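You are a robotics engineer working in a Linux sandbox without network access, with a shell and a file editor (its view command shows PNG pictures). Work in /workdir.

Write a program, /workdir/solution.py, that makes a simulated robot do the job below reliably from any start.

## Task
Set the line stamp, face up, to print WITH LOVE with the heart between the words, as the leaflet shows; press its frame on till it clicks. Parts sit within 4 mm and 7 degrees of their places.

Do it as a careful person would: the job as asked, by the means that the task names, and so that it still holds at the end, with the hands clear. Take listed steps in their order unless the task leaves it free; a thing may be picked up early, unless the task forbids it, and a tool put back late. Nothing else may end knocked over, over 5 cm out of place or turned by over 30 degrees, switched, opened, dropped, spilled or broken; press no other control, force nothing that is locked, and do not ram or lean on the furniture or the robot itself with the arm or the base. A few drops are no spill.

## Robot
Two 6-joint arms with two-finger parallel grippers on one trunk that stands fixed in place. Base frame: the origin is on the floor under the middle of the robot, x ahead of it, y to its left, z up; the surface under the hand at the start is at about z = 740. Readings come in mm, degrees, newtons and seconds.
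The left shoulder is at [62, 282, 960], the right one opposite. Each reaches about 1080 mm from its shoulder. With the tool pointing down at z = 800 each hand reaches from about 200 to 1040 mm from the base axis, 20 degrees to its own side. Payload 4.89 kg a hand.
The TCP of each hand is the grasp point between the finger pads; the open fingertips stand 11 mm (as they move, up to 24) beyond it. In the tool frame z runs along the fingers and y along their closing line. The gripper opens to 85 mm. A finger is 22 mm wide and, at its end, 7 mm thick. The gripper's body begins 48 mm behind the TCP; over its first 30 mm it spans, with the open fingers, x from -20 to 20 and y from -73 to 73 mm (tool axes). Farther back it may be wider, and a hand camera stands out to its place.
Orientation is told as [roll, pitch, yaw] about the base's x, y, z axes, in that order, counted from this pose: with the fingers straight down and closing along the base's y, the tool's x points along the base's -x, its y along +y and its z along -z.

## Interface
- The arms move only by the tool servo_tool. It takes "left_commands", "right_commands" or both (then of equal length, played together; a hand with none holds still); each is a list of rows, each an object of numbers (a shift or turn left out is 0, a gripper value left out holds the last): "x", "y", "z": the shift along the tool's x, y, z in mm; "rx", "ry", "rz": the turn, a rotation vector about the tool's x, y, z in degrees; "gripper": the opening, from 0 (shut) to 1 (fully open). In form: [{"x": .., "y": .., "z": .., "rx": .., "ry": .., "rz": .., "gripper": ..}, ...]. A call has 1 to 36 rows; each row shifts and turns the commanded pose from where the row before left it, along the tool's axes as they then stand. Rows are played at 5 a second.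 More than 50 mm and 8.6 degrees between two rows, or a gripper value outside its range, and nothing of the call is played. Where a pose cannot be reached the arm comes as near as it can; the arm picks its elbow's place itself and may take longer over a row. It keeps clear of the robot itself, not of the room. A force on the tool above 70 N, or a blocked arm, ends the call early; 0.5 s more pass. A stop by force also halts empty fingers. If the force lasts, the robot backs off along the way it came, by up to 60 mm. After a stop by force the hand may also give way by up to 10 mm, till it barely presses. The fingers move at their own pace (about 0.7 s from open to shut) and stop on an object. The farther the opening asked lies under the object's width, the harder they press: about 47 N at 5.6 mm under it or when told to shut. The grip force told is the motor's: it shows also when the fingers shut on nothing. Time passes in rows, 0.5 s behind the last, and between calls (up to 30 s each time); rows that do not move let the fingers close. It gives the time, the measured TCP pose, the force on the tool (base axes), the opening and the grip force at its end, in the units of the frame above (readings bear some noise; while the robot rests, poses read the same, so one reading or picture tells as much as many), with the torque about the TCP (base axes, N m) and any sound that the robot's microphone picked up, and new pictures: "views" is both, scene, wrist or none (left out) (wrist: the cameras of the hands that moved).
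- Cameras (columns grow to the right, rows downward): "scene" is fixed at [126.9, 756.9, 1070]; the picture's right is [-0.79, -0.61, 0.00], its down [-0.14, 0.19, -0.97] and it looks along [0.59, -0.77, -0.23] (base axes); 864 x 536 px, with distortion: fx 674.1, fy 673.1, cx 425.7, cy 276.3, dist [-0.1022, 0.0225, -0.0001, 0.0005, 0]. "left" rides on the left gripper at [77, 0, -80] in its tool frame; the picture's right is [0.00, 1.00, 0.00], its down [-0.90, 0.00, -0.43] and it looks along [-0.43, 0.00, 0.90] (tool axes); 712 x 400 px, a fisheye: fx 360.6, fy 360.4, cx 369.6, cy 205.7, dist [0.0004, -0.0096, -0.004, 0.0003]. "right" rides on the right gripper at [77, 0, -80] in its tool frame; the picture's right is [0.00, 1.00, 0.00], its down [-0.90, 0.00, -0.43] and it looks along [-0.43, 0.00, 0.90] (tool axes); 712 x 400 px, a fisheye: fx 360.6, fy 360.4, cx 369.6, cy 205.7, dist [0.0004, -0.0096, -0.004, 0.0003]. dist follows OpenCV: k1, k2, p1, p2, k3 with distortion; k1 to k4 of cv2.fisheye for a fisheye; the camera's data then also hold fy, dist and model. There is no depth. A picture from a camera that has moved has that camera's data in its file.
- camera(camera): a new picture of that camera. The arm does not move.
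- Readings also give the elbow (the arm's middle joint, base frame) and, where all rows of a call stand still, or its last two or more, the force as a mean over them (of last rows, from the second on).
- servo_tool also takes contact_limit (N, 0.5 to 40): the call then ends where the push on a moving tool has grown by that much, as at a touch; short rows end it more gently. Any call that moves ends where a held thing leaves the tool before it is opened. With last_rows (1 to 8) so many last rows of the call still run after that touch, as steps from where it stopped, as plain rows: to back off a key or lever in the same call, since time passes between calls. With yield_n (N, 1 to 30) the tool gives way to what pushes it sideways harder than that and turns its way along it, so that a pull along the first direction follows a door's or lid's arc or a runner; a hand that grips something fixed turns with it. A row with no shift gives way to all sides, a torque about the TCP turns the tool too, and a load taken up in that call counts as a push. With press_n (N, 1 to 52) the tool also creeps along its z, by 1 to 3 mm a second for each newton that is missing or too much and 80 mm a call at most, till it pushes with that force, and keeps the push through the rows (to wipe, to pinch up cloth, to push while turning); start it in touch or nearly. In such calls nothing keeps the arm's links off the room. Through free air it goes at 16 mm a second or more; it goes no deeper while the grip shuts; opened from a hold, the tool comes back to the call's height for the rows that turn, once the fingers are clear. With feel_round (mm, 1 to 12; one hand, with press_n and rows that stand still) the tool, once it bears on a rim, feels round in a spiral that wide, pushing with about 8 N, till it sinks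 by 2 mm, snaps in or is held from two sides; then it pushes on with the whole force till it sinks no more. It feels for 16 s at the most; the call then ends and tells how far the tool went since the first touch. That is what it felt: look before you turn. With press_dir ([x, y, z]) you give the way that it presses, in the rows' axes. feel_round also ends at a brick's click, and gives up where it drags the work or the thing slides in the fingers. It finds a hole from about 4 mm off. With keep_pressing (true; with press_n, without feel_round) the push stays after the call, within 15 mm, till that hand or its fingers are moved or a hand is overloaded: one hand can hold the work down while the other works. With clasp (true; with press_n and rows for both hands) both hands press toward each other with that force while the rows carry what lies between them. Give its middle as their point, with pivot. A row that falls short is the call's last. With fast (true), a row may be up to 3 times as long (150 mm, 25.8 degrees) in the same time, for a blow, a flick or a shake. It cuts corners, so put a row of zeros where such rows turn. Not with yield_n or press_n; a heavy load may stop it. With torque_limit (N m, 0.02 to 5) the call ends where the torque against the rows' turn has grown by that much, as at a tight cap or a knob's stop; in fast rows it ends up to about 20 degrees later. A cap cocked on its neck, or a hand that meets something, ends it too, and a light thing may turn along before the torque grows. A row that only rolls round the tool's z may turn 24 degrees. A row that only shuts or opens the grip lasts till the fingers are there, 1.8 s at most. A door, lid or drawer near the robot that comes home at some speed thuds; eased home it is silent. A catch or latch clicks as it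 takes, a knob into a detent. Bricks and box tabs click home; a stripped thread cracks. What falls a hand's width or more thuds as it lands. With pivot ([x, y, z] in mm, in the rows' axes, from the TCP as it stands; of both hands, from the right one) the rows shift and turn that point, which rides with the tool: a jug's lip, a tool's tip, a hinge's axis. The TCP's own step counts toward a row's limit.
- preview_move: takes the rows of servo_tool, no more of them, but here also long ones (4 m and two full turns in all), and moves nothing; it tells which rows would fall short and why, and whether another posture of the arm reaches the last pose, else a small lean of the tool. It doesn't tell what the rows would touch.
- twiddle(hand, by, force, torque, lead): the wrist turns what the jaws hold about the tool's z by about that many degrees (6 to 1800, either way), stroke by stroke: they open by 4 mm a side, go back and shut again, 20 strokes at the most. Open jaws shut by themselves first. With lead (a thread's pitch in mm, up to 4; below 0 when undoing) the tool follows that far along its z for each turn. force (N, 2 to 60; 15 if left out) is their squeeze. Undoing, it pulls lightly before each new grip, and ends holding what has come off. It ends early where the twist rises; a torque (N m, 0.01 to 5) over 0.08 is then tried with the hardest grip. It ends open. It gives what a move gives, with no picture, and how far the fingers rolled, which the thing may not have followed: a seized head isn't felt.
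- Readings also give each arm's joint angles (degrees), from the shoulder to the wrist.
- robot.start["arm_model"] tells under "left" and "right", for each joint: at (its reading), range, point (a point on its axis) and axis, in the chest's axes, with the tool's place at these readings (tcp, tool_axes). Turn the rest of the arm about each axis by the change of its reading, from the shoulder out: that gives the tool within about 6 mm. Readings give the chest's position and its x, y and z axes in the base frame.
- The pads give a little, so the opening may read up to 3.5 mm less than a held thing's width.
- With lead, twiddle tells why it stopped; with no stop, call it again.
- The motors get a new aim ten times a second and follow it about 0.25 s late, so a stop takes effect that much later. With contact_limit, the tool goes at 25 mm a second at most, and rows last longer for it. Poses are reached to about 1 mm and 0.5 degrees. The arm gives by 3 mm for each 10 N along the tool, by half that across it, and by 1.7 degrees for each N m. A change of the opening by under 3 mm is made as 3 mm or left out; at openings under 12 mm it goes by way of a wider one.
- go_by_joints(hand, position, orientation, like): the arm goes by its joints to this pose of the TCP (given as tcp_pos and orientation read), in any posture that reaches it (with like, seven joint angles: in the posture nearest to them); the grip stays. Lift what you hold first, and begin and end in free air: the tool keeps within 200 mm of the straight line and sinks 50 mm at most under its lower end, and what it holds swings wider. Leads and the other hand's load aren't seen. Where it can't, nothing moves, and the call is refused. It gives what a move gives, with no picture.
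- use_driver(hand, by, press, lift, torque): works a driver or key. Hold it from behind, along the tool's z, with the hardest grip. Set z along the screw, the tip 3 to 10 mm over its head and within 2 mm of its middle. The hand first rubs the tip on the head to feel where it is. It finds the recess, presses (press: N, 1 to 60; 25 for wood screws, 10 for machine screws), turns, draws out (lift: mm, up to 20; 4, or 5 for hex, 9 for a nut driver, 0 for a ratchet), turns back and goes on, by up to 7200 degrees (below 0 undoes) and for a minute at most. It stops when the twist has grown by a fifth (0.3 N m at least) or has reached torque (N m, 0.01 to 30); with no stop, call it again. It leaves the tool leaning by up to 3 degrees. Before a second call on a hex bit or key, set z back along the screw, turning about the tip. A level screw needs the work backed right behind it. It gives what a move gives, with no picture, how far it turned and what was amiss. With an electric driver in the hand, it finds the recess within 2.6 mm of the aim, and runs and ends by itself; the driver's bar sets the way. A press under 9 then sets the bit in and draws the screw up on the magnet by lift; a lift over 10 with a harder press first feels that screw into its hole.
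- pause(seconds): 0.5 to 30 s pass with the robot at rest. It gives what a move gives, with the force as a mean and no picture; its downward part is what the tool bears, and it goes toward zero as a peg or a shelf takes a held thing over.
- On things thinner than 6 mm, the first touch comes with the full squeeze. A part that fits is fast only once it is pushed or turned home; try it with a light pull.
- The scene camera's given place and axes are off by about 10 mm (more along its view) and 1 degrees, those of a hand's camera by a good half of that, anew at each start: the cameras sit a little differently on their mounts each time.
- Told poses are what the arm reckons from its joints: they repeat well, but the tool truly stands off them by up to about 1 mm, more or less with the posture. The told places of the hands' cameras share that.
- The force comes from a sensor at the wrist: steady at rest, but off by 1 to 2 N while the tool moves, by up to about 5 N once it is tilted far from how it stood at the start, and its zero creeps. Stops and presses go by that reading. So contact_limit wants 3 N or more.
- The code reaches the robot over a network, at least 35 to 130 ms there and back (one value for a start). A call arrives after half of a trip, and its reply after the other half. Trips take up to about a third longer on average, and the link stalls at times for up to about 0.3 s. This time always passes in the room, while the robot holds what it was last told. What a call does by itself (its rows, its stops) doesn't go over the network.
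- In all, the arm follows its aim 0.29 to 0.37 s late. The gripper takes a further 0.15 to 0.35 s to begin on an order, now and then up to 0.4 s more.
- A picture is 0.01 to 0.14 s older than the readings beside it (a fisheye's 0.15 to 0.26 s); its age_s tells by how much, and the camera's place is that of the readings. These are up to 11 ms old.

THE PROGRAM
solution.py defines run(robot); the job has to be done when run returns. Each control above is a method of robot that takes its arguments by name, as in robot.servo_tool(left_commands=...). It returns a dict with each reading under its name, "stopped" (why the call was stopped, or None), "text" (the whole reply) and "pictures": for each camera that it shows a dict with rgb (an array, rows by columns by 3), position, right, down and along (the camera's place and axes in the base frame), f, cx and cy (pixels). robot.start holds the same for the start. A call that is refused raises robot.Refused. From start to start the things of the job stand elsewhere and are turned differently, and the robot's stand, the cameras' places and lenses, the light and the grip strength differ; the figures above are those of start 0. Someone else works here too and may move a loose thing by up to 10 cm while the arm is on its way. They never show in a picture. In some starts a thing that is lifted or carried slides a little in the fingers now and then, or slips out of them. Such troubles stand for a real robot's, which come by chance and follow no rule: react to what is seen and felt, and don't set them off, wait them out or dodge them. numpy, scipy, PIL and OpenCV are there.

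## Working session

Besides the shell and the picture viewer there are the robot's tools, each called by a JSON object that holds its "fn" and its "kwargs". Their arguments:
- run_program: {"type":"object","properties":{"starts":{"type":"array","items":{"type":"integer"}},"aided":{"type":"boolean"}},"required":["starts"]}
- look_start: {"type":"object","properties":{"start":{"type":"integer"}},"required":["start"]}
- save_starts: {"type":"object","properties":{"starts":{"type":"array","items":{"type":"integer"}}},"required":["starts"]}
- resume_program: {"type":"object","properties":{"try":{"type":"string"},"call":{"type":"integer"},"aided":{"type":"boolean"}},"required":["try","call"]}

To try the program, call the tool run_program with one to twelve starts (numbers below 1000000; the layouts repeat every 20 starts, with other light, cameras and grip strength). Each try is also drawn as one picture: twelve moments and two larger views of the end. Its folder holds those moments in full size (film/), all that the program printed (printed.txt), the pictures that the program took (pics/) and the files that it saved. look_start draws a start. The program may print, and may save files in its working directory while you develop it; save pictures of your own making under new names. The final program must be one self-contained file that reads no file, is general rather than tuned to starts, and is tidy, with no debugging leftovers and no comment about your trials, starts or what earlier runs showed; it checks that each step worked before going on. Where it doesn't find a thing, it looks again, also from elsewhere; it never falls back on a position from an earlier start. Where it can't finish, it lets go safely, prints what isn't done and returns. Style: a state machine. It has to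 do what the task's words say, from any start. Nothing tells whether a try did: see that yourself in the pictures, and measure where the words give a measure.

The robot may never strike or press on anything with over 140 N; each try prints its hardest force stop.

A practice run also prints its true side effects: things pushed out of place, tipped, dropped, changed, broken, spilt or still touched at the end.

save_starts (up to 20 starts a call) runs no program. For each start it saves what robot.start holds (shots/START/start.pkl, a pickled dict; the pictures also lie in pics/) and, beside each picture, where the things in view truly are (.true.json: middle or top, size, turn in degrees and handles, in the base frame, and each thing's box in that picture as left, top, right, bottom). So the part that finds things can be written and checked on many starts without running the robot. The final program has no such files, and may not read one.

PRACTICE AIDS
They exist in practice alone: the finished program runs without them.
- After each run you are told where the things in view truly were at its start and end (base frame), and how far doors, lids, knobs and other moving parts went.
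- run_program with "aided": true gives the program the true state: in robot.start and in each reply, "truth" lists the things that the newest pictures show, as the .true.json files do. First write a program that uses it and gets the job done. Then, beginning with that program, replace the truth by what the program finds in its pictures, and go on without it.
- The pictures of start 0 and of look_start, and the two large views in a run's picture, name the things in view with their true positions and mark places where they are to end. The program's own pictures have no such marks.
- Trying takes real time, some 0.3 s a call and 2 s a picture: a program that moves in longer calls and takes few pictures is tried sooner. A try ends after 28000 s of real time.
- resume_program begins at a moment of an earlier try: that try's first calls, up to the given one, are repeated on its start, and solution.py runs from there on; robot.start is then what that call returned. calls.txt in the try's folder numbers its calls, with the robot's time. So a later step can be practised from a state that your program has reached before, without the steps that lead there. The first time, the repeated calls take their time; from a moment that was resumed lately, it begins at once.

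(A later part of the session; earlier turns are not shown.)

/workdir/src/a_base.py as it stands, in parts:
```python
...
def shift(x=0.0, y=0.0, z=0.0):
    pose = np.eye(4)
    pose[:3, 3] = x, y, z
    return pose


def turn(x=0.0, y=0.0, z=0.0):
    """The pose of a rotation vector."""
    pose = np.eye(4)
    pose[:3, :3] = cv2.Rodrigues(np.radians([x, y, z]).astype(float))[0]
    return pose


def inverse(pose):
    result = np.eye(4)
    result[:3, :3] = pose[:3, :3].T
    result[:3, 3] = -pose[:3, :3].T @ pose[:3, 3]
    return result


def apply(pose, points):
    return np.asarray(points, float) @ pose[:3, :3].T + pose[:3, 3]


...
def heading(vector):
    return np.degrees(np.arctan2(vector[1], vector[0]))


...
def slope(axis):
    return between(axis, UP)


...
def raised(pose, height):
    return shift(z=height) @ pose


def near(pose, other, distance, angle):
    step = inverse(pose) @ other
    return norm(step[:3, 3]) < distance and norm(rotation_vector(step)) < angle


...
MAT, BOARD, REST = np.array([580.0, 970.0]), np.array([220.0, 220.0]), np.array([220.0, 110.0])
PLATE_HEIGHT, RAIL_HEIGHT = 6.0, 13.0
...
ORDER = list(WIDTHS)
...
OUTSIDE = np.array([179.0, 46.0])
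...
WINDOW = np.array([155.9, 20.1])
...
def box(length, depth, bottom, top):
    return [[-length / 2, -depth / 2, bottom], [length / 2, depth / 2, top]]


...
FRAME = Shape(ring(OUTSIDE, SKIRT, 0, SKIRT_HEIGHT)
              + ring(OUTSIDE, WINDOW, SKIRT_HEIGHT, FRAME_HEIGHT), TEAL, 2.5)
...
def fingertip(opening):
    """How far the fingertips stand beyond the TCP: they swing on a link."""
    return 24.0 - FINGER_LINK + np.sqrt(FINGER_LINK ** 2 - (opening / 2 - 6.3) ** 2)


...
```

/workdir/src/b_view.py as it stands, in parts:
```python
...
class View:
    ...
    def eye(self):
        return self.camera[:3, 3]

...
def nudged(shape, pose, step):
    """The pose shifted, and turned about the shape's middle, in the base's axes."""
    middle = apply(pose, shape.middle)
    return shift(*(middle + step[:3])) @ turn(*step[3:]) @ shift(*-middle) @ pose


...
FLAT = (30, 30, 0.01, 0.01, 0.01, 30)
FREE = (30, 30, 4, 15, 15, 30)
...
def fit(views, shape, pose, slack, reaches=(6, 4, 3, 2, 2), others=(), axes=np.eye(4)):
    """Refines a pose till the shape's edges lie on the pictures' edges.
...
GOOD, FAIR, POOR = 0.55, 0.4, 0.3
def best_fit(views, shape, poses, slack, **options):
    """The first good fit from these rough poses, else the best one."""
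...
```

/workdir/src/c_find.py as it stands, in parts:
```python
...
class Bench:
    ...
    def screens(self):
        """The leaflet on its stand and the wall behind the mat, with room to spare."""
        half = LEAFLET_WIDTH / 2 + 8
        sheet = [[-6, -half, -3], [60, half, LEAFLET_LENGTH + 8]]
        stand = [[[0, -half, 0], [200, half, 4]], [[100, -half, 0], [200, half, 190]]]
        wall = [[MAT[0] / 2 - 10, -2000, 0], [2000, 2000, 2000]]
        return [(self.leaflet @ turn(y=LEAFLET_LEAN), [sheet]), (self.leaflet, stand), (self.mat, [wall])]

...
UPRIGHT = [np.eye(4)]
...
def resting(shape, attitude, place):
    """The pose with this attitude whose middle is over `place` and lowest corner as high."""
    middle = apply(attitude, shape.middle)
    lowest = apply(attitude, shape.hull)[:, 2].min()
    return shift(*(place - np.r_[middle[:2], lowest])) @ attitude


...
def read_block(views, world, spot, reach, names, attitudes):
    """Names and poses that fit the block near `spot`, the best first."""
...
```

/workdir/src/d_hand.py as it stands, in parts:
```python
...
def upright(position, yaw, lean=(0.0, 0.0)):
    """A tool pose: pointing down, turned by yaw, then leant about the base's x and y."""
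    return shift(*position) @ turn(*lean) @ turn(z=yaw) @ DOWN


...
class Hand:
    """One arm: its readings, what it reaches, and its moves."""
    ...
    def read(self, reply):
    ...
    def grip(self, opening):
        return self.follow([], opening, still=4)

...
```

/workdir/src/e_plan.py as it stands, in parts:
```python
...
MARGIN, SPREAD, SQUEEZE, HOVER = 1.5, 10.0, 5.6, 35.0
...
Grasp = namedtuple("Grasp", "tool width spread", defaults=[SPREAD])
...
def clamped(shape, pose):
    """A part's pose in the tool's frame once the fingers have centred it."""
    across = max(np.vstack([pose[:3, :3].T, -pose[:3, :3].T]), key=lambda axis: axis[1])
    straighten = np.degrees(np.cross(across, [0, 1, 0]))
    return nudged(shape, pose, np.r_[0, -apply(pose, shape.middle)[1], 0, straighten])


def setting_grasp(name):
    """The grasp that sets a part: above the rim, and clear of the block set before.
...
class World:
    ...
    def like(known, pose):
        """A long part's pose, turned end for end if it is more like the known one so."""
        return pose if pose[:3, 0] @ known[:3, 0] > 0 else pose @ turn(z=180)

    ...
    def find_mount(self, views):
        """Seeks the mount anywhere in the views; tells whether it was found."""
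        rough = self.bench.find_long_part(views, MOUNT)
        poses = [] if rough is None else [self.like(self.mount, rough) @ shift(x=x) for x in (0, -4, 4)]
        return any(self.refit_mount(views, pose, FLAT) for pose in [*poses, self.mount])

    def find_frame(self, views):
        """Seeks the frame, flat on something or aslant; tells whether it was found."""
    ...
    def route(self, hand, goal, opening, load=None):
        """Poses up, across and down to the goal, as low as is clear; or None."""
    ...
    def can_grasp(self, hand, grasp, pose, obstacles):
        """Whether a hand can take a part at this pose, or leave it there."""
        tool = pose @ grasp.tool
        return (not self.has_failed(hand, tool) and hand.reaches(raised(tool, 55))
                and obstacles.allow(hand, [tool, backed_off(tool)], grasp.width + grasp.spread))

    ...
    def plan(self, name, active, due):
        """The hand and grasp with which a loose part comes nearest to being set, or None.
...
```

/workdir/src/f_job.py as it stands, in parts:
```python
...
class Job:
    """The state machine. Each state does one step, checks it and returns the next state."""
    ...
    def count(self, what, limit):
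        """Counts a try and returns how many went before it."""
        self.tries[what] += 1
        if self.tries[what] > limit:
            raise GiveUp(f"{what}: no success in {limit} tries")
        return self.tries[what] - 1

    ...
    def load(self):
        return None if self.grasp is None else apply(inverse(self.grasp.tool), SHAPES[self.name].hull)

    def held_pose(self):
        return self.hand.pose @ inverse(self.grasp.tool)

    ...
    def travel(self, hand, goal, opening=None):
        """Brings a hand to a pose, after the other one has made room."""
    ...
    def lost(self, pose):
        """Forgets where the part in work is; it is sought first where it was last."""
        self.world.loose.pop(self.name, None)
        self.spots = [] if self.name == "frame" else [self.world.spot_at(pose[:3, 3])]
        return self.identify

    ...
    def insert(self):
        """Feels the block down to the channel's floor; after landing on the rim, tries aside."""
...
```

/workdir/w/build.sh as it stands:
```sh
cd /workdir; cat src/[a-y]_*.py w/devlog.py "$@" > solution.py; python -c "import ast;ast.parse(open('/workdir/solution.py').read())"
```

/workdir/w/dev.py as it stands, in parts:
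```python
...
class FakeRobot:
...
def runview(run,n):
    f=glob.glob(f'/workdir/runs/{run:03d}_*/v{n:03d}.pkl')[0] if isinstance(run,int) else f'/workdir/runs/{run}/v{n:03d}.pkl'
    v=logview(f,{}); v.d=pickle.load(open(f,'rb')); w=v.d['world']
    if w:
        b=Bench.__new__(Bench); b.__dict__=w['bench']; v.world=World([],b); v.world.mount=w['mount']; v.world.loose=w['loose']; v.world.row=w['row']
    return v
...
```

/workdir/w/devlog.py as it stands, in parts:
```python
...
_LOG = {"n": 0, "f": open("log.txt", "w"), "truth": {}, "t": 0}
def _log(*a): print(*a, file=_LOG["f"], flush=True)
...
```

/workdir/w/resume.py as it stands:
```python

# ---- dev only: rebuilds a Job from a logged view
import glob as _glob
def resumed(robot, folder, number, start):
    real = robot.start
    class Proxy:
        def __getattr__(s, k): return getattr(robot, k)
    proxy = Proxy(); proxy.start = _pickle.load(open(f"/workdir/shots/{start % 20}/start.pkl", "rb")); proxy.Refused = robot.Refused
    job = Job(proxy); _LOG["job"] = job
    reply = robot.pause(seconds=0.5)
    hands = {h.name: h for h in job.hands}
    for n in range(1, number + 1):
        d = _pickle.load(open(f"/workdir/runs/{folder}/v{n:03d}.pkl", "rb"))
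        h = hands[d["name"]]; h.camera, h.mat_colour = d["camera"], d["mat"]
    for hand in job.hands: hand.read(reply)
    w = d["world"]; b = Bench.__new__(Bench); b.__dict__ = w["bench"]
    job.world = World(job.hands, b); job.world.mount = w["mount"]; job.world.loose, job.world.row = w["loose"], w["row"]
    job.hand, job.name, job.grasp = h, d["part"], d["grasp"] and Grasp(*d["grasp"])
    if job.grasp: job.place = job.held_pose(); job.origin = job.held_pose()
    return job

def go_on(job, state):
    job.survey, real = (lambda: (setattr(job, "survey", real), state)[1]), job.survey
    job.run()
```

View /workdir/w/a.png

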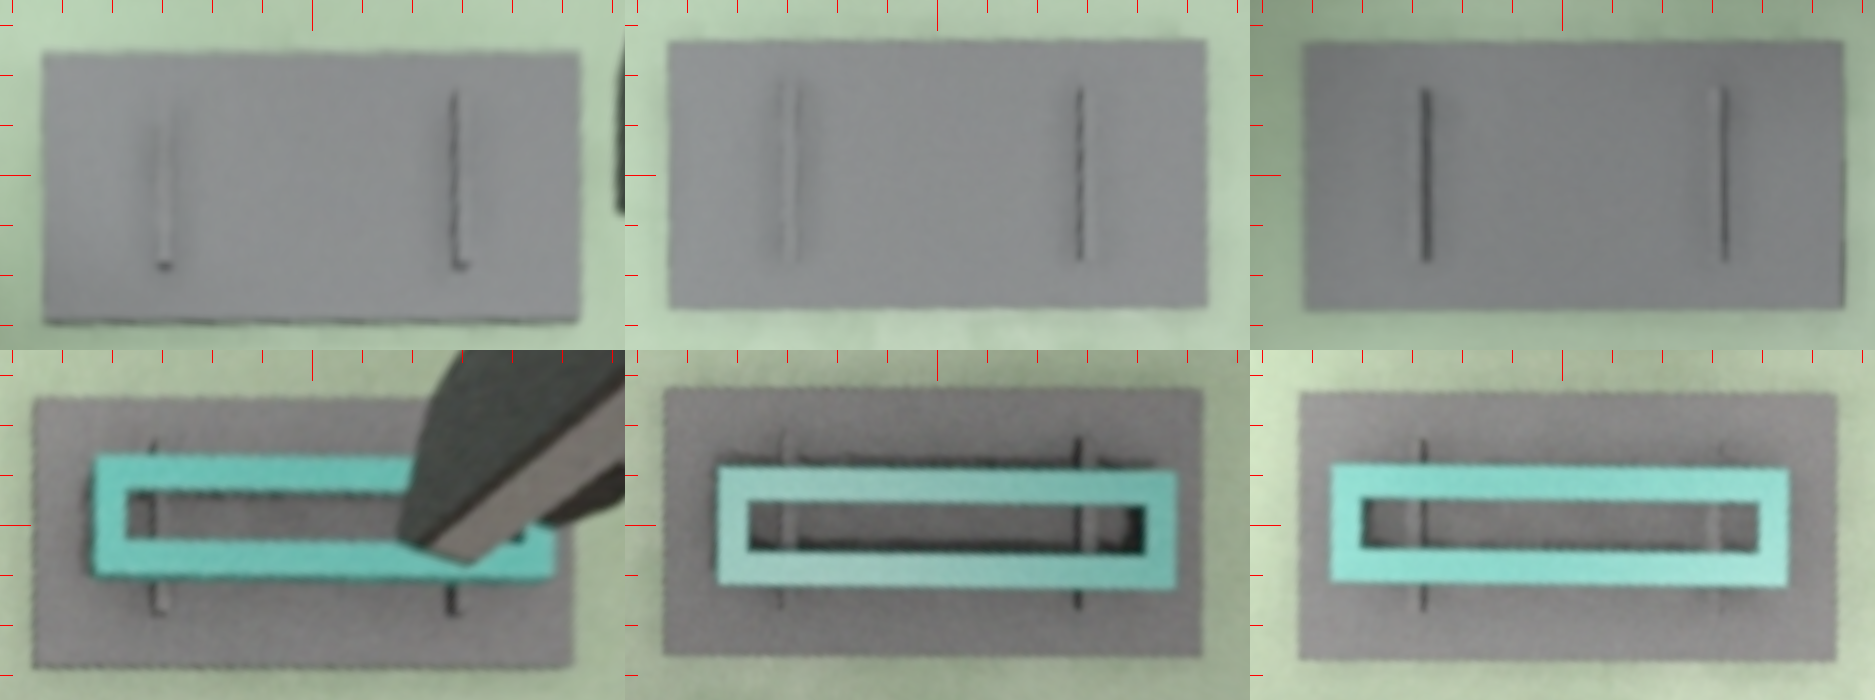

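```bash
cd /workdir && mkdir -p w/bak2 && cp src/*.py w/bak2/ && cat > w/ed.py <<'E'
class Ed:
    def __init__(s,f): s.p='/workdir/src/'+f; s.s=open(s.p).read()
    def __call__(s,a,b):
        assert s.s.count(a)==1,(s.s.count(a),a)
        s.s=s.s.replace(a,b); open(s.p,'w').write(s.s)
E
python - <<'E'
import sys; sys.path.insert(0,'/workdir/w')
from ed import Ed
a=Ed('a_base.py')
a('''PLATE_HEIGHT, RAIL_HEIGHT = 6.0, 13.0
''','''PLATE_HEIGHT, RAIL_HEIGHT = 6.0, 13.0
RAILS = [[[x - 6, -38, 0], [x + 6, 38, RAIL_HEIGHT]] for x in (-60, 60)]
''')
c=Ed('c_find.py')
c('''(self.rest, [box(*REST, 0, RAIL_HEIGHT - 1)])]''','''(self.rest, [box(*REST, 0, PLATE_HEIGHT), *RAILS])]''')
e=Ed('e_plan.py')
e('''def clamped(shape, pose):
    """A part's pose in the tool's frame once the fingers have centred it."""
    across = max(np.vstack([pose[:3, :3].T, -pose[:3, :3].T]), key=lambda axis: axis[1])
    straighten = np.degrees(np.cross(across, [0, 1, 0]))
    return nudged(shape, pose, np.r_[0, -apply(pose, shape.middle)[1], 0, straighten])
''','''def clamped(grasp, tool):
    """A grasp once the fingers, shut at `tool` in the part's frame, have centred the part."""
    pose = inverse(tool)
    across = max(np.vstack([pose[:3, :3].T, -pose[:3, :3].T]), key=lambda axis: axis[1])
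    straighten = turn(*np.degrees(np.cross(across, [0, 1, 0])))
    x, y, z = apply(pose @ grasp.tool, (0, 0, fingertip(grasp.width)))
    return grasp._replace(tool=inverse(shift(x, 0, z) @ straighten @ shift(-x, -y, -z) @ pose))
''')
e('''@functools.cache
def other_grasps(name, *ups):
    """Grasps that suit the part with each of the directions `ups` on top, the best first."""
    if name == "frame":
        return [Grasp(tool, OUTSIDE[1]) for tool in (setting_grasp(name).tool,
                                                     turn(z=180) @ setting_grasp(name).tool)]
''','''def frame_grasps():
    """Grasps across the frame; then, for where one side of it is barred, across the other side."""
    side = (OUTSIDE[1] - WINDOW[1]) / 2
    holds = [(shift(z=height), OUTSIDE[1], SPREAD) for height in (2, 4.5)]
    holds += [(shift(0, (WINDOW[1] + side) / 2, 4.5) @ turn(x=tilt), side, 7) for tilt in (0, 10, 20, 30)]
    return [Grasp(turn(z=end) @ shift(x=along) @ tips @ upright((0, 0, fingertip(width)), yaw), width, spread)
            for (tips, width, spread), along, end, yaw in itertools.product(
                holds, (0, -20, 20, -40, 40, -60, 60), (0, 180), (0, 180))]


@functools.cache
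def other_grasps(name, *ups):
    """Grasps that suit the part with each of the directions `ups` on top, the best first."""
    if name == "frame":
        return frame_grasps()
''')
e('''        free = fit(views, FRAME, flat.pose, FREE, (8, 6, 6, 4, 4, 3, 2, 2), screens)
''','''        slants = [resting(FRAME, turn(z=heading(rough[:3, 0])) @ turn(*tilt), rough[:3, 3])
                  for tilt in ((0, 10), (0, -10), (20, 0), (-20, 0), (40, 0), (-40, 0))]
        free = best_fit(views, FRAME, [flat.pose, *slants], FREE,
                        reaches=(8, 6, 6, 4, 4, 3, 2, 2), others=screens)
''')
e('''                if self.can_grasp(*plan, place, obstacles):
''','''                if self.can_grasp(plan.hand, clamped(plan.grasp, plan.grasp.tool), place, obstacles):
''')
f=Ed('f_job.py')
f('''        self.grasp = grasp._replace(tool=inverse(clamped(shape, inverse(hand.pose) @ self.origin)))
''','''        self.grasp = clamped(grasp, inverse(self.origin) @ hand.pose)
''')
f('''        self.spots, self.doubts = [], []
        self.name =''','''        self.spots, self.doubts, self.refuted = [], [], np.eye(4)
        self.name =''')
f('''        For a part that has been fetched again and again, a faint fit has to do.
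''','')
f('''        if found.score < (POOR if self.tries[f"fetching {self.name}"] < 3 else POOR / 2):
''','''        if found.score < self.enough(POOR):
''')
f('''    def due(self):
''','''    def enough(self, score):
        """The score that a fit needs; a part fetched again and again may just lie in deep shade."""
        return score if self.tries[f"fetching {self.name}"] < 3 else score - 0.12

    def due(self):
''')
f('''        names = ORDER[len(world.row):]
        found = read_block([view], world, spot, 13, names, UPRIGHT)
        if found and found[0].score > GOOD and slope(found[0].pose[:3, 2]) < 1:
            world.loose[found[0].name] = found[0].pose
''','''        found = read_block([view], world, spot, 13, ORDER[len(world.row):], UPRIGHT)
        score, name, pose = found[0] if found else (0.0, None, None)
        if score > GOOD and slope(pose[:3, 2]) < 1 and not near(pose, self.refuted, 5, 10):
            world.loose[name] = pose
''')
f('''        if found.score < FAIR:
            return self.lost(known)
''','''        if found.score < self.enough(FAIR):
            self.refuted = known
            return self.lost(known)
''')
E
cat > w/t40.py <<'E'
exec(open('w/dev.py').read())
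run=sys.argv[1]; n0=int(sys.argv[2]); s=int(run.split('start')[1])%20
vs=[runview(run,n) for n in range(n0,n0+8)]; w=vs[-1].world
r=FakeRobot(s); w.hands=[Hand(r,'left'),Hand(r,'right')]
t0=time.time(); print(w.find_frame(vs),time.time()-t0); w.find_mount(vs); P=w.loose['frame']
print(apply(P,FRAME.middle),heading(P[:3,0]),slope(P[:3,2]),fit(vs,FRAME,P,FLAT,(2,),w.bench.screens()).score,vs[-1].d['truth']['stamp frame'])
t0=time.time(); p=w.plan('frame',w.hands[1],True); print(time.time()-t0, p and (p.hand.name,p.grasp.width,p.grasp.tool[:3,3],slope(-p.grasp.tool[:3,2]),slope(-(P@p.grasp.tool)[:3,2])))
E
python w/t40.py 025_start18 115
```

```text
True 14.898435354232788
[654.33  44.25 758.21] 149.98046625982155 38.085750167797585 0.5993577265025405 {'name': 'stamp frame', 'centre': [656.0, 45.0, 757.0], 'size': [179.0, 46.0, 9.0], 'yaw': 150.0, 'tilt': 37, 'foot_top_z': [740.0, 775.0]}
0.15576910972595215 ('left', np.float64(12.95), array([-60.  ,  16.52,  28.5 ]), np.float64(8.103207011311657e-05), np.float64(38.085750167797585))
```

```bash
cd /workdir && for r in 023_start12 023_start14 023_start16; do n=$(grep -A3 "^CHECK_ROW" runs/$r/log.txt | grep view | head -1 | awk '{print $2}'); echo $r view $n call $(grep camera runs/$r/calls.txt | sed -n ${n}p); done
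cat > w/fdrop.py <<'E'


# ---- dev only: drops the frame again and again, near the rest and near the mount
_carry0 = Job.carry
_rng = np.random.default_rng(SEED)
_drops = [0]
def _carry1(self):
    if _drops[0] >= DROPS: return _carry0(self)
    w = self.world
    for _ in range(50):
        kind = _drops[0] % 3
        base = w.like(self.held_pose(), w.bench.rest if kind == 1 else w.mount)
        spread = (40, 40, 35) if kind < 2 else (15, 25, 8)
        pose = raised(base, 47) @ shift(_rng.uniform(-1, 1) * spread[0], _rng.uniform(-1, 1) * spread[1]) @ turn(z=_rng.uniform(-1, 1) * spread[2])
        if self.hand.reaches(pose @ self.grasp.tool) and w.route(self.hand, pose @ self.grasp.tool, 46, self.load()): break
    _drops[0] += 1; self.tries.clear(); self.tries["finding all parts"] = _drops[0] % 3
    self.travel(self.hand, pose @ self.grasp.tool)
    _log("DROP", kind, (inverse(base) @ pose)[:2, 3].round(), "x")
    self.hand.grip(56); self.hand.squeeze = 0
    raise Setback
Job.carry = _carry1
_devise0 = Job.devise
def _devise1(self):
    t = _LOG["truth"].get("stamp frame"); P = self.world.loose["frame"]
    _log("   TRUE", t and (t["centre"], t["yaw"], t["tilt"]), "believed", apply(P, FRAME.middle).round(), round(heading(P[:3, 0])), round(slope(P[:3, 2])))
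    r = _devise0(self); g = self.plan.grasp
    _log("   PLAN", self.plan.hand.name, g.width, g.tool[:3, 3].round(), round(slope(-g.tool[:3, 2])))
    return r
Job.devise = _devise1
def run(robot):
    job = resumed(robot, *WHERE); go_on(job, job.choose)
E
echo 'SEED,DROPS,WHERE=1,9,("023_start12",69,12)' > w/cfg.py; sh w/build.sh w/resume.py w/cfg.py w/fdrop.py
```

```text
023_start12 view 67 call 319 485.2 s camera
023_start14 view 74 call 362 578.3 s camera
023_start16 view 75 call 383 612.9 s camera
```

```bash
cd /workdir && ls . src w && wc -l src/*.py && cat w/cfg.py w/fdrop.py w/resume.py w/build.sh
```

```text
.:
pics
runs
shots
solution.py
src
start0
w

src:
a_base.py
b_view.py
c_find.py
d_hand.py
e_plan.py
f_job.py

w:
a.png
b.png
bak1
bak2
bench0.pkl
bench1.pkl
bench10.pkl
bench11.pkl
bench12.pkl
bench13.pkl
bench14.pkl
bench15.pkl
bench16.pkl
bench17.pkl
bench18.pkl
bench19.pkl
bench2.pkl
bench3.pkl
bench4.pkl
bench5.pkl
bench6.pkl
bench7.pkl
bench8.pkl
bench9.pkl
build.sh
cam0.pkl
cam1.pkl
cam10.pkl
cam11.pkl
cam12.pkl
cam13.pkl
cam14.pkl
cam15.pkl
cam16.pkl
cam17.pkl
cam18.pkl
cam19.pkl
cam2.pkl
cam3.pkl
cam4.pkl
cam5.pkl
cam6.pkl
cam7.pkl
cam8.pkl
cam9.pkl
cases.pkl
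cases.py
cfg.py
collect.py
dev.py
devlog.py
drop.py
dump.py
ed.py
exp1.py
fake.py
fdrop.py
geo.py
held.py
idx.pkl
mini.py
mont.py
o0.txt
o1.txt
only_id.py
oth_new.txt
oth_old.txt
resume.py
scores.py
servo_test.py
sum.py
t1.py
t10.py
t11.py
t12.py
t13.py
t14.py
t15.py
t16.py
t17.py
t18.py
t2.py
t20.py
t21.py
t22.py
t23.py
t24.py
t25.py
t26.py
t27.py
t28.py
t3.py
t30.py
t31.py
t32.py
t33.py
t34.py
t35.py
t36.py
t37.py
t38.py
t39.py
t4.py
t40.py
t5.py
t6.py
t7.py
t8.py
t9.py
up_new.txt
up_old.txt
  268 src/a_base.py
  286 src/b_view.py
  272 src/c_find.py
  132 src/d_hand.py
  358 src/e_plan.py
  497 src/f_job.py
 1813 total
SEED,DROPS,WHERE=1,9,("023_start12",69,12)


# ---- dev only: drops the frame again and again, near the rest and near the mount
_carry0 = Job.carry
_rng = np.random.default_rng(SEED)
_drops = [0]
def _carry1(self):
    if _drops[0] >= DROPS: return _carry0(self)
    w = self.world
    for _ in range(50):
        kind = _drops[0] % 3
        base = w.like(self.held_pose(), w.bench.rest if kind == 1 else w.mount)
        spread = (40, 40, 35) if kind < 2 else (15, 25, 8)
        pose = raised(base, 47) @ shift(_rng.uniform(-1, 1) * spread[0], _rng.uniform(-1, 1) * spread[1]) @ turn(z=_rng.uniform(-1, 1) * spread[2])
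        if self.hand.reaches(pose @ self.grasp.tool) and w.route(self.hand, pose @ self.grasp.tool, 46, self.load()): break
    _drops[0] += 1; self.tries.clear(); self.tries["finding all parts"] = _drops[0] % 3
    self.travel(self.hand, pose @ self.grasp.tool)
    _log("DROP", kind, (inverse(base) @ pose)[:2, 3].round(), "x")
    self.hand.grip(56); self.hand.squeeze = 0
    raise Setback
Job.carry = _carry1
_devise0 = Job.devise
def _devise1(self):
    t = _LOG["truth"].get("stamp frame"); P = self.world.loose["frame"]
    _log("   TRUE", t and (t["centre"], t["yaw"], t["tilt"]), "believed", apply(P, FRAME.middle).round(), round(heading(P[:3, 0])), round(slope(P[:3, 2])))
    r = _devise0(self); g = self.plan.grasp
    _log("   PLAN", self.plan.hand.name, g.width, g.tool[:3, 3].round(), round(slope(-g.tool[:3, 2])))
    return r
Job.devise = _devise1
def run(robot):
    job = resumed(robot, *WHERE); go_on(job, job.choose)

# ---- dev only: rebuilds a Job from a logged view
import glob as _glob
def resumed(robot, folder, number, start):
    real = robot.start
    class Proxy:
        def __getattr__(s, k): return getattr(robot, k)
    proxy = Proxy(); proxy.start = _pickle.load(open(f"/workdir/shots/{start % 20}/start.pkl", "rb")); proxy.Refused = robot.Refused
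    job = Job(proxy); _LOG["job"] = job
    reply = robot.pause(seconds=0.5)
    hands = {h.name: h for h in job.hands}
    for n in range(1, number + 1):
        d = _pickle.load(open(f"/workdir/runs/{folder}/v{n:03d}.pkl", "rb"))
        h = hands[d["name"]]; h.camera, h.mat_colour = d["camera"], d["mat"]
    for hand in job.hands: hand.read(reply)
    w = d["world"]; b = Bench.__new__(Bench); b.__dict__ = w["bench"]
    job.world = World(job.hands, b); job.world.mount = w["mount"]; job.world.loose, job.world.row = w["loose"], w["row"]
    job.hand, job.name, job.grasp = h, d["part"], d["grasp"] and Grasp(*d["grasp"])
    if job.grasp: job.place = job.held_pose(); job.origin = job.held_pose()
    return job

def go_on(job, state):
    job.survey, real = (lambda: (setattr(job, "survey", real), state)[1]), job.survey
    job.run()
cd /workdir; cat src/[a-y]_*.py w/devlog.py "$@" > solution.py; python -c "import ast;ast.parse(open('/workdir/solution.py').read())"
```

```bash
cd /workdir && cat src/f_job.py
```

```text
# -------------------------------------------------------------------- the job

OVERVIEW = [(520, 360), (740, 360), (740, 140), (520, 100)]
OVERVIEW_HEIGHT = 1060.0
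NARROW, PRESSING = NECK_DEPTH + SPREAD, 28.0
DEPTH, PLAY = RIM_HEIGHT - FLOOR_HEIGHT, CHANNEL[0] - sum(WIDTHS.values())
GAP, TOUCH = 3.0, 5.0
ASIDE = (0.0, 0.0, 0.5, -0.5, 1.0, -1.0)
PUSHES = (12, 20, 30, 40, 50)
OFFERS_PER_GRASP = 3


class GiveUp(Exception):
    """The job cannot be finished."""


class Setback(Exception):
    """A move did not go as planned; the job goes on from what is then seen and felt."""


class Job:
    """The state machine. Each state does one step, checks it and returns the next state."""

    def __init__(self, robot):
        self.robot = robot
        self.hands = [Hand(robot, name) for name in ("left", "right")]
        self.hand = self.world = None
        self.spots, self.doubts, self.refuted = [], [], np.eye(4)
        self.name = self.plan = self.grasp = self.origin = self.place = None
        self.tries, self.offers = Counter(), 0

    def run(self):
        state = self.survey
        try:
            while state is not None:
                try:
                    state = state()
                except Setback:
                    state = self.recover
        except (GiveUp, self.robot.Refused) as reason:
            left = ORDER[len(self.world.row):] if self.world else ORDER
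            print(f"Not done ({reason}). Still to be set: {', '.join([*left, 'frame'])}.")
        self.wind_up()

    def wind_up(self):
        """Puts down what is still held and takes the hands away."""
        if self.grasp is not None:
            with contextlib.suppress(Setback, self.robot.Refused):
                self.put_down()
        if self.grasp is not None:
            with contextlib.suppress(Setback, self.robot.Refused):
                self.stand(raised(self.held_pose(), TABLE - self.held_pose()[2, 3]))
        with contextlib.suppress(Setback, self.robot.Refused):
            self.park()

    # ---- shared steps

    def count(self, what, limit):
        """Counts a try and returns how many went before it."""
        self.tries[what] += 1
        if self.tries[what] > limit:
            raise GiveUp(f"{what}: no success in {limit} tries")
        return self.tries[what] - 1

    def enough(self, score):
        """The score that a fit needs; a part fetched again and again may just lie in deep shade."""
        return score if self.tries[f"fetching {self.name}"] < 3 else score - 0.12

    def due(self):
        """The part that the leaflet asks for next."""
        return [*ORDER, "frame"][len(self.world.row)]

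    def load(self):
        return None if self.grasp is None else apply(inverse(self.grasp.tool), SHAPES[self.name].hull)

    def held_pose(self):
        return self.hand.pose @ inverse(self.grasp.tool)

    def holds(self):
        return self.hand.squeeze > 8 and self.hand.opening > self.grasp.width - SQUEEZE + 1

    def travel(self, hand, goal, opening=None):
        """Brings a hand to a pose, after the other one has made room."""
        if hand is not self.hand:
            self.park()
            self.hand = hand
        if self.world is None:
            poses = hand.glide(hand.pose, goal)
        else:
            poses = self.world.route(hand, goal, max(opening or 0, hand.opening), self.load())
        if poses is None or hand.follow(poses, opening, still=1)["stopped"] or not near(hand.pose, goal, 6, 3):
            if self.world is not None and (self.grasp is None or self.holds()):
                self.world.failed.append((hand, goal))
            raise Setback

    def park(self):
        if self.hand is not None and not near(self.hand.pose, self.hand.rest, 20, 10):
            self.travel(self.hand, self.hand.rest)

    def look(self, target, opening=NARROW, **wishes):
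        """A view of a point, or None where no hand gets one."""
        choice = self.world.viewpoint(self.hand, target, opening, **wishes)
        if choice is None:
            return None
        self.travel(*choice, opening)
        return self.hand.picture()

    def bring(self, pose, step, limit=TOUCH, leeway=0.6):
        """Moves the held part toward a pose, gently; tells whether it touched something.

        A turn under `leeway` is left out, since small turns unsettle the arm.
        """
        goal, held = pose @ self.grasp.tool, self.held_pose()
        if near(held, pose, np.inf, leeway):
            goal = shift(*(pose - held)[:3, 3]) @ self.hand.pose
        reply = self.hand.move(goal, step, contact_limit=limit)
        if not self.holds():
            raise Setback
        return bool(reply["stopped"])

    def line_up(self, place, heights, leeway=0.6):
        """Steps down through `heights` till the held part hangs right over a place.

        The arm overshoots small corrections, so each step makes only half of one.
        """
        for height in heights:
            miss = (self.held_pose() - place)[:3, 3]
            if near(self.held_pose(), raised(place, miss[2]), 0.3, leeway):
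                break
            self.bring(shift(*miss[:2] / 2 * (norm(miss[:2]) < 1.2), height) @ place, 3, leeway=leeway)

    def stand(self, place):
        """Lowers the held part till it bears, and lets it go; returns its pose."""
        if not self.bring(raised(place, 5), 3):
            self.bring(raised(place, -4), 1, 4)
        return self.let_go()

    def let_go(self):
        """Opens the fingers a little and draws them back; returns where the part was left."""
        pose, opening, self.grasp = self.held_pose(), self.grasp.width + self.grasp.spread, None
        self.hand.grip(opening)
        self.hand.move(backed_off(self.hand.pose), 12)
        return pose

    def see_held(self, view):
        """Updates the grasp from a view; tells whether the part still sits as it did.

        One view hardly tells a block's shift along the line of sight from a tilt. So it
        is taken to have slid along the fingers, unless a tilt fits clearly better.
        """
        if not self.holds():
            raise Setback
        shape, pose, pads = SHAPES[self.name], self.held_pose(), view.tool @ shift(z=15)
        slack = SLID_OR_TILTED if shape is FRAME else SLID
        options = dict(reaches=(4, 3, 2, 2), others=self.world.parts(), axes=view.tool)
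        found = fit([view], shape, pose, slack, **options)
        if found.score < GOOD:
            poses = [pads @ shift(z=z) @ turn(y=angle) @ inverse(pads) @ pose
                     for z, angle in itertools.product((0, 3, 6, 9), (0, -10, 10, -20, 20))]
            other = best_fit([view], shape, poses[1:], slack, **options)
            found = other if other.score > found.score + 0.1 else found
        if found.score < self.enough(POOR):
            return False
        self.grasp = self.grasp._replace(tool=inverse(found.pose) @ view.tool)
        return near(found.pose, pose, 2.5, 2)

    def see_mount(self, view):
        held = [] if self.grasp is None else [(self.held_pose(), SHAPES[self.name].boxes)]
        return self.world.refit_mount([view], self.world.mount, NUDGED, held)

    # ---- finding things

    def overview(self):
        """Views of the whole bench from both hands, each time from other places."""
        round_ = self.count("finding all parts", 16)
        offset = np.array([-25 * (round_ % 3), 40 * ((round_ + 1) % 3 - 1)])
        if self.hand is None:
            for hand in self.hands:
                hand.move(raised(hand.pose, max(0, OVERVIEW_HEIGHT - hand.pose[2, 3])), opening=FULL_OPENING)
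            self.hand = self.hands[1]
        views = []
        for hand, (x, y) in itertools.product(self.hands, OVERVIEW + offset):
            self.travel(hand, upright((x, y * hand.side, OVERVIEW_HEIGHT), 0, (0, 8)), FULL_OPENING)
            views.append(hand.picture())
        return views

    def survey(self):
        """Finds the mount, the frame, and the spots where blocks not yet known may be."""
        views = self.overview()
        if self.world is None and calibrate(views):
            bench = Bench(views)
            self.world = World(self.hands, bench) if bench.rest is not None else None
        world = self.world
        if world is None or not world.find_frame(views) or not world.find_mount(views):
            return self.survey
        self.spots = list(world.bench.find_blocks(views, world.mount))
        for name in BLOCKS.keys() & world.loose:
            middle = apply(world.loose[name], BLOCKS[name].middle)
            unclaimed = [spot for spot in self.spots if norm(spot - middle) > 18]
            if len(unclaimed) == len(self.spots) and not world.on_mount(name):
                del world.loose[name]
            self.spots = unclaimed
        self.spots += [world.spot_at(apply(world.mount, (x, 0, 0))) for x in range(-75, 76, 50)]
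        return self.identify

    def missing(self):
        return [name for name in ORDER if name not in self.world.row and name not in self.world.loose]

    def identify(self):
        """Reads the block at the next spot, if it plainly stands there."""
        world = self.world
        if not self.missing() or len(self.doubts) >= len(self.missing()) or not self.spots:
            return self.puzzle
        spot = self.spots.pop(0)
        view = self.look(spot)
        if view is None:
            return self.identify
        found = read_block([view], world, spot, 13, ORDER[len(world.row):], UPRIGHT)
        score, name, pose = found[0] if found else (0.0, None, None)
        if score > GOOD and slope(pose[:3, 2]) < 1 and not near(pose, self.refuted, 5, 10):
            world.loose[name] = pose
        else:
            self.doubts.append((spot, view))
        return self.identify

    def puzzle(self):
        """Makes out a block that leans or lies, from two sides, as one of those still missing."""
        world, names = self.world, self.missing()
        if not names:
            self.spots, self.doubts = [], []
        if not self.doubts:
            return self.identify if self.spots else self.choose
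        spot, view = self.doubts.pop(0)
        found = read_block([view], world, spot, 35, names, ON_A_FACE + ASLANT)
        if not found or found[0].score < POOR:
            return self.puzzle
        _, name, pose = found[0]
        spot = apply(pose, BLOCKS[name].middle)
        second = self.look(spot, toward=UP + pose[:3, 2], unlike=view.eye)
        if second is not None:
            found = read_block([view, second], world, spot, 10, names, ON_A_FACE + ASLANT)
        if found and found[0].score > FAIR:
            world.loose[found[0].name] = found[0].pose
        return self.puzzle

    def lost(self, pose):
        """Forgets where the part in work is; it is sought first where it was last."""
        self.world.loose.pop(self.name, None)
        self.spots = [] if self.name == "frame" else [self.world.spot_at(pose[:3, 3])]
        return self.identify

    def seek_mount(self):
        """Looks round, with the part in hand, for a mount that may not be where it was."""
        world, views = self.world, []
        for x, y in (10, 0), (-60, 0), (0, 90), (0, -90), (80, 0):
            tool = upright(world.mount[:3, 3] + (x, y, 150), 0)
            if world.airspace().allow(self.hand, [tool], self.hand.opening):
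                self.travel(self.hand, tool)
                views.append(self.hand.picture())
                if world.find_mount(views):
                    break
        return self.inspect

    # ---- fetching a part

    def choose(self):
        """Goes on with the next part in the leaflet's order, once it is known where that is."""
        if self.missing() or "frame" not in self.world.loose:
            return self.survey
        return self.check_row if self.due() == "frame" else self.devise

    def devise(self):
        """Plans how to grasp the part that is due, or another one that is in its way."""
        world, due = self.world, self.due()
        self.count(f"fetching {due}", 20)
        others = [name for name in ORDER if name in world.loose and name != due]
        crowding = [name for name in others if near(world.loose[name], world.loose[due], 70, np.inf)]
        for self.name in [*filter(world.on_mount, reversed(others)), due, *crowding]:
            self.plan = world.plan(self.name, self.hand, self.name == due)
            if self.plan is not None:
                return self.approach
        raise GiveUp(f"no way to grasp {due}")

    def approach(self):
        """Hovers over the part and looks whether it still lies as it did."""
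        world, (hand, grasp) = self.world, self.plan
        known = world.loose[self.name]
        self.travel(hand, backed_off(known @ grasp.tool), grasp.width + grasp.spread)
        view, others = hand.picture(), world.parts([self.name])
        if self.name == "frame":
            found = best_fit([view], FRAME, abreast(known), FLAT, others=others)
        else:
            found = fit_block([view], world, self.name, known, others)
        if found.score < self.enough(FAIR):
            self.refuted = known
            return self.lost(known)
        world.loose[self.name] = found.pose
        return self.pick if near(found.pose, known, 5, 6) else self.devise

    def pick(self):
        """Goes down round the part, shuts the fingers and lifts."""
        (hand, grasp), shape = self.plan, SHAPES[self.name]
        self.origin = self.place = self.world.loose[self.name]
        tool = self.origin @ grasp.tool
        hand.move(tool @ shift(z=-HOVER + 8))
        if hand.move(tool, 4, contact_limit=TOUCH + 2)["stopped"] and not near(hand.pose, tool, 1.5, 2):
            hand.move(backed_off(tool), 12)
            self.world.failed.append((hand, tool))
            return self.lost(self.origin)
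        hand.grip(grasp.width - SQUEEZE)
        self.grasp = clamped(grasp, inverse(self.origin) @ hand.pose)
        self.offers = 0
        del self.world.loose[self.name]
        if self.holds():
            hand.move(raised(hand.pose, CEILING + 4 - apply(self.origin, shape.hull)[:, 2].min()), 12)
        return self.inspect

    def inspect(self):
        """Looks how the part sits in the fingers, and picks the place to bring it to."""
        world, hand = self.world, self.hand
        seen = self.see_held(hand.picture()) or self.see_held(hand.picture())
        if not seen or self.name != self.due() or self.offers == OFFERS_PER_GRASP:
            return self.put_down
        for pose in variants(self.name, self.held_pose()):
            grasp = self.grasp._replace(tool=inverse(pose) @ hand.pose)
            place = world.setting_place(hand, self.name, grasp) if can_set(self.name, grasp) else None
            if place is not None:
                self.grasp, self.place = grasp, place
                return self.carry
        return self.put_down

    def put_down(self):
        """Stands the part on a free spot, to be taken anew."""
        place = self.world.staging_place(self.hand, self.name, self.grasp)
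        place = self.origin if place is None else place
        self.travel(self.hand, raised(place, 36) @ self.grasp.tool)
        pose = self.stand(place)
        if self.name != "frame":
            return self.lost(pose)
        self.world.loose["frame"] = place
        return self.choose

    def recover(self):
        """After a slip or a stopped move: goes on with what the fingers hold, or seeks it."""
        self.count("getting over slips and stopped moves", 40)
        if self.grasp is None:
            return self.survey if self.world is None else self.identify
        if self.holds():
            return self.inspect
        return self.lost(self.let_go())

    # ---- setting a block

    def aim(self):
        """Where the held part is to go down; a block goes down a little short of the one before."""
        if self.name == "frame":
            return self.world.like(self.place, self.world.slot("frame"))
        return self.world.slot(self.name, GAP + self.world.loose_end())

    def height(self):
        """How far the held part hangs over its place."""
        return (self.held_pose() - self.aim())[2, 3]

    def carry(self):
        """Brings the part over its place and looks at both together."""
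        self.offers += 1
        self.travel(self.hand, raised(self.aim(), 32) @ self.grasp.tool)
        view = self.hand.picture()
        if not self.see_held(view):
            return self.inspect
        return self.lower if self.see_mount(view) else self.seek_mount

    def lower(self):
        """Lowers the part till it hangs just over where it has to fit, and looks again."""
        frame = self.name == "frame"
        for height in (28, 22 if frame else DEPTH + 6):
            if self.height() > height - 2 and self.bring(raised(self.aim(), height), 3):
                return self.withdraw
        view = self.hand.picture()
        if not (self.see_held(view) and self.see_mount(view)):
            return self.withdraw
        return self.fit_frame if frame else self.insert

    def withdraw(self):
        """Lifts a part that did not go in; from the second time on, doubts the mount's place."""
        self.hand.move(raised(self.hand.pose, 32 - self.height()), 4)
        return self.inspect if self.offers == 1 else self.seek_mount

    def insert(self):
        """Feels the block down to the channel's floor; after landing on the rim, tries aside."""
        slot, place = self.world.slot(self.name), self.aim()
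        aside = ASIDE[self.count(f"fitting {self.name} in", 4 * len(ASIDE)) % len(ASIDE)]
        if self.name == ORDER[-1]:
            self.bring(slot @ shift(1, 0, DEPTH + 6), 1)
            place = slot @ shift(x=(inverse(slot) @ self.held_pose())[0, 3] - PLAY / 2)
        self.line_up(place @ shift(y=aside), DEPTH + np.arange(5, 1, -1))
        self.bring(raised(self.held_pose(), -4 - self.height()), 1, 4)
        if self.height() < DEPTH / 2:
            return self.seat
        self.hand.move(raised(self.hand.pose, 8), 4)
        return self.withdraw if aside == ASIDE[-1] else self.lower

    def seat(self):
        """Slides the block up to the one before, and lets it go."""
        standing = self.held_pose()
        if self.name != ORDER[-1]:
            gap = (inverse(standing) @ self.world.slot(self.name))[0, 3]
            self.bring(raised(standing, 1.2), 2)
            self.bring(standing @ shift(gap + 1, 0, 1.2), 1)
            self.bring(raised(self.held_pose(), -1.2), 1, 4)
        self.let_go()
        return self.check_block

    def check_block(self):
        """Looks whether the block stands on the channel's floor, in its place."""
        world = self.world
        world.row = {name: shift(*SLOTS[name]) for name in [*world.row, self.name]}
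        self.hand.move(self.hand.pose @ shift(x=20))
        view = self.hand.picture()
        self.see_mount(view)
        if world.refit_block(view, self.name):
            return self.choose
        del world.row[self.name]
        return self.lost(world.slot(self.name))

    def check_row(self):
        """Reads the whole row; a block that two views miss is set again, with those after it."""
        world, unseen, eye = self.world, ORDER, None
        for _ in range(2):
            view = self.look(apply(world.mount, SET_MOUNT.middle), distance=200.0, unlike=eye)
            if view is None or not self.see_mount(view):
                return self.survey
            unseen, eye = [name for name in unseen if not world.refit_block(view, name)], view.eye
            if not unseen:
                return self.devise
        for self.name in reversed(ORDER[ORDER.index(unseen[0]):]):
            world.loose[self.name] = world.mount @ world.row.pop(self.name)
        return self.lost(world.loose[self.name])

    # ---- putting the frame on

    def fit_frame(self):
        """Lines the frame up and lowers it; where it lands on a block or the rim, feels round."""
        self.line_up(self.aim(), range(21, 15, -1), leeway=0.35)
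        self.hand.snapped = False
        self.bring(raised(self.held_pose(), -3 - self.height()), 1, 4)
        for _ in range(2):
            if self.height() > SKIRT_HEIGHT - 2:
                self.hand.follow([], still=3, press_n=5, feel_round=2)
        if not self.holds():
            raise Setback
        if self.height() > SKIRT_HEIGHT - 2:
            return self.withdraw
        self.world.loose["frame"] = self.let_go()
        return self.press

    def press(self):
        """Presses on both of the frame's rails with the fingertips, harder till it clicks."""
        world, hand = self.world, self.hand
        along = (0, -45, 45)[self.count("pressing the frame on", 6) % 3]
        if not self.see_frame_on(5, 3):
            return self.choose
        tool = self.aim() @ upright((along, 0, FRAME_HEIGHT + fingertip(PRESSING)), 0)
        self.travel(hand, raised(tool, 20), PRESSING)
        hand.move(raised(tool, 6), 4, contact_limit=TOUCH)
        hand.move(raised(tool, -3), 1, contact_limit=TOUCH)
        for force in PUSHES:
            hand.follow([], still=8, press_n=force)
            if hand.snapped:
                break
        hand.move(backed_off(tool), 4, opening=PRESSING + 4)
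        return self.finish if hand.snapped else self.press

    def see_frame_on(self, distance, angle):
        """Tells whether the frame is seen this near to its place on the mount."""
        world, view = self.world, self.hand.picture()
        self.see_mount(view)
        found = best_fit([view], FRAME, abreast(self.aim()), ON_MOUNT, others=world.parts(["frame"]))
        if found.score < FAIR:
            del world.loose["frame"]
            return False
        world.loose["frame"] = found.pose
        return near(found.pose, self.aim(), distance, angle)

    def finish(self):
        """Looks whether the frame has stayed down."""
        if not self.see_frame_on(2, 1.5):
            self.hand.snapped = False
            return self.press
        print("The stamp is set and its frame has clicked on.")
        return None


def run(robot):
    Job(robot).run()
```

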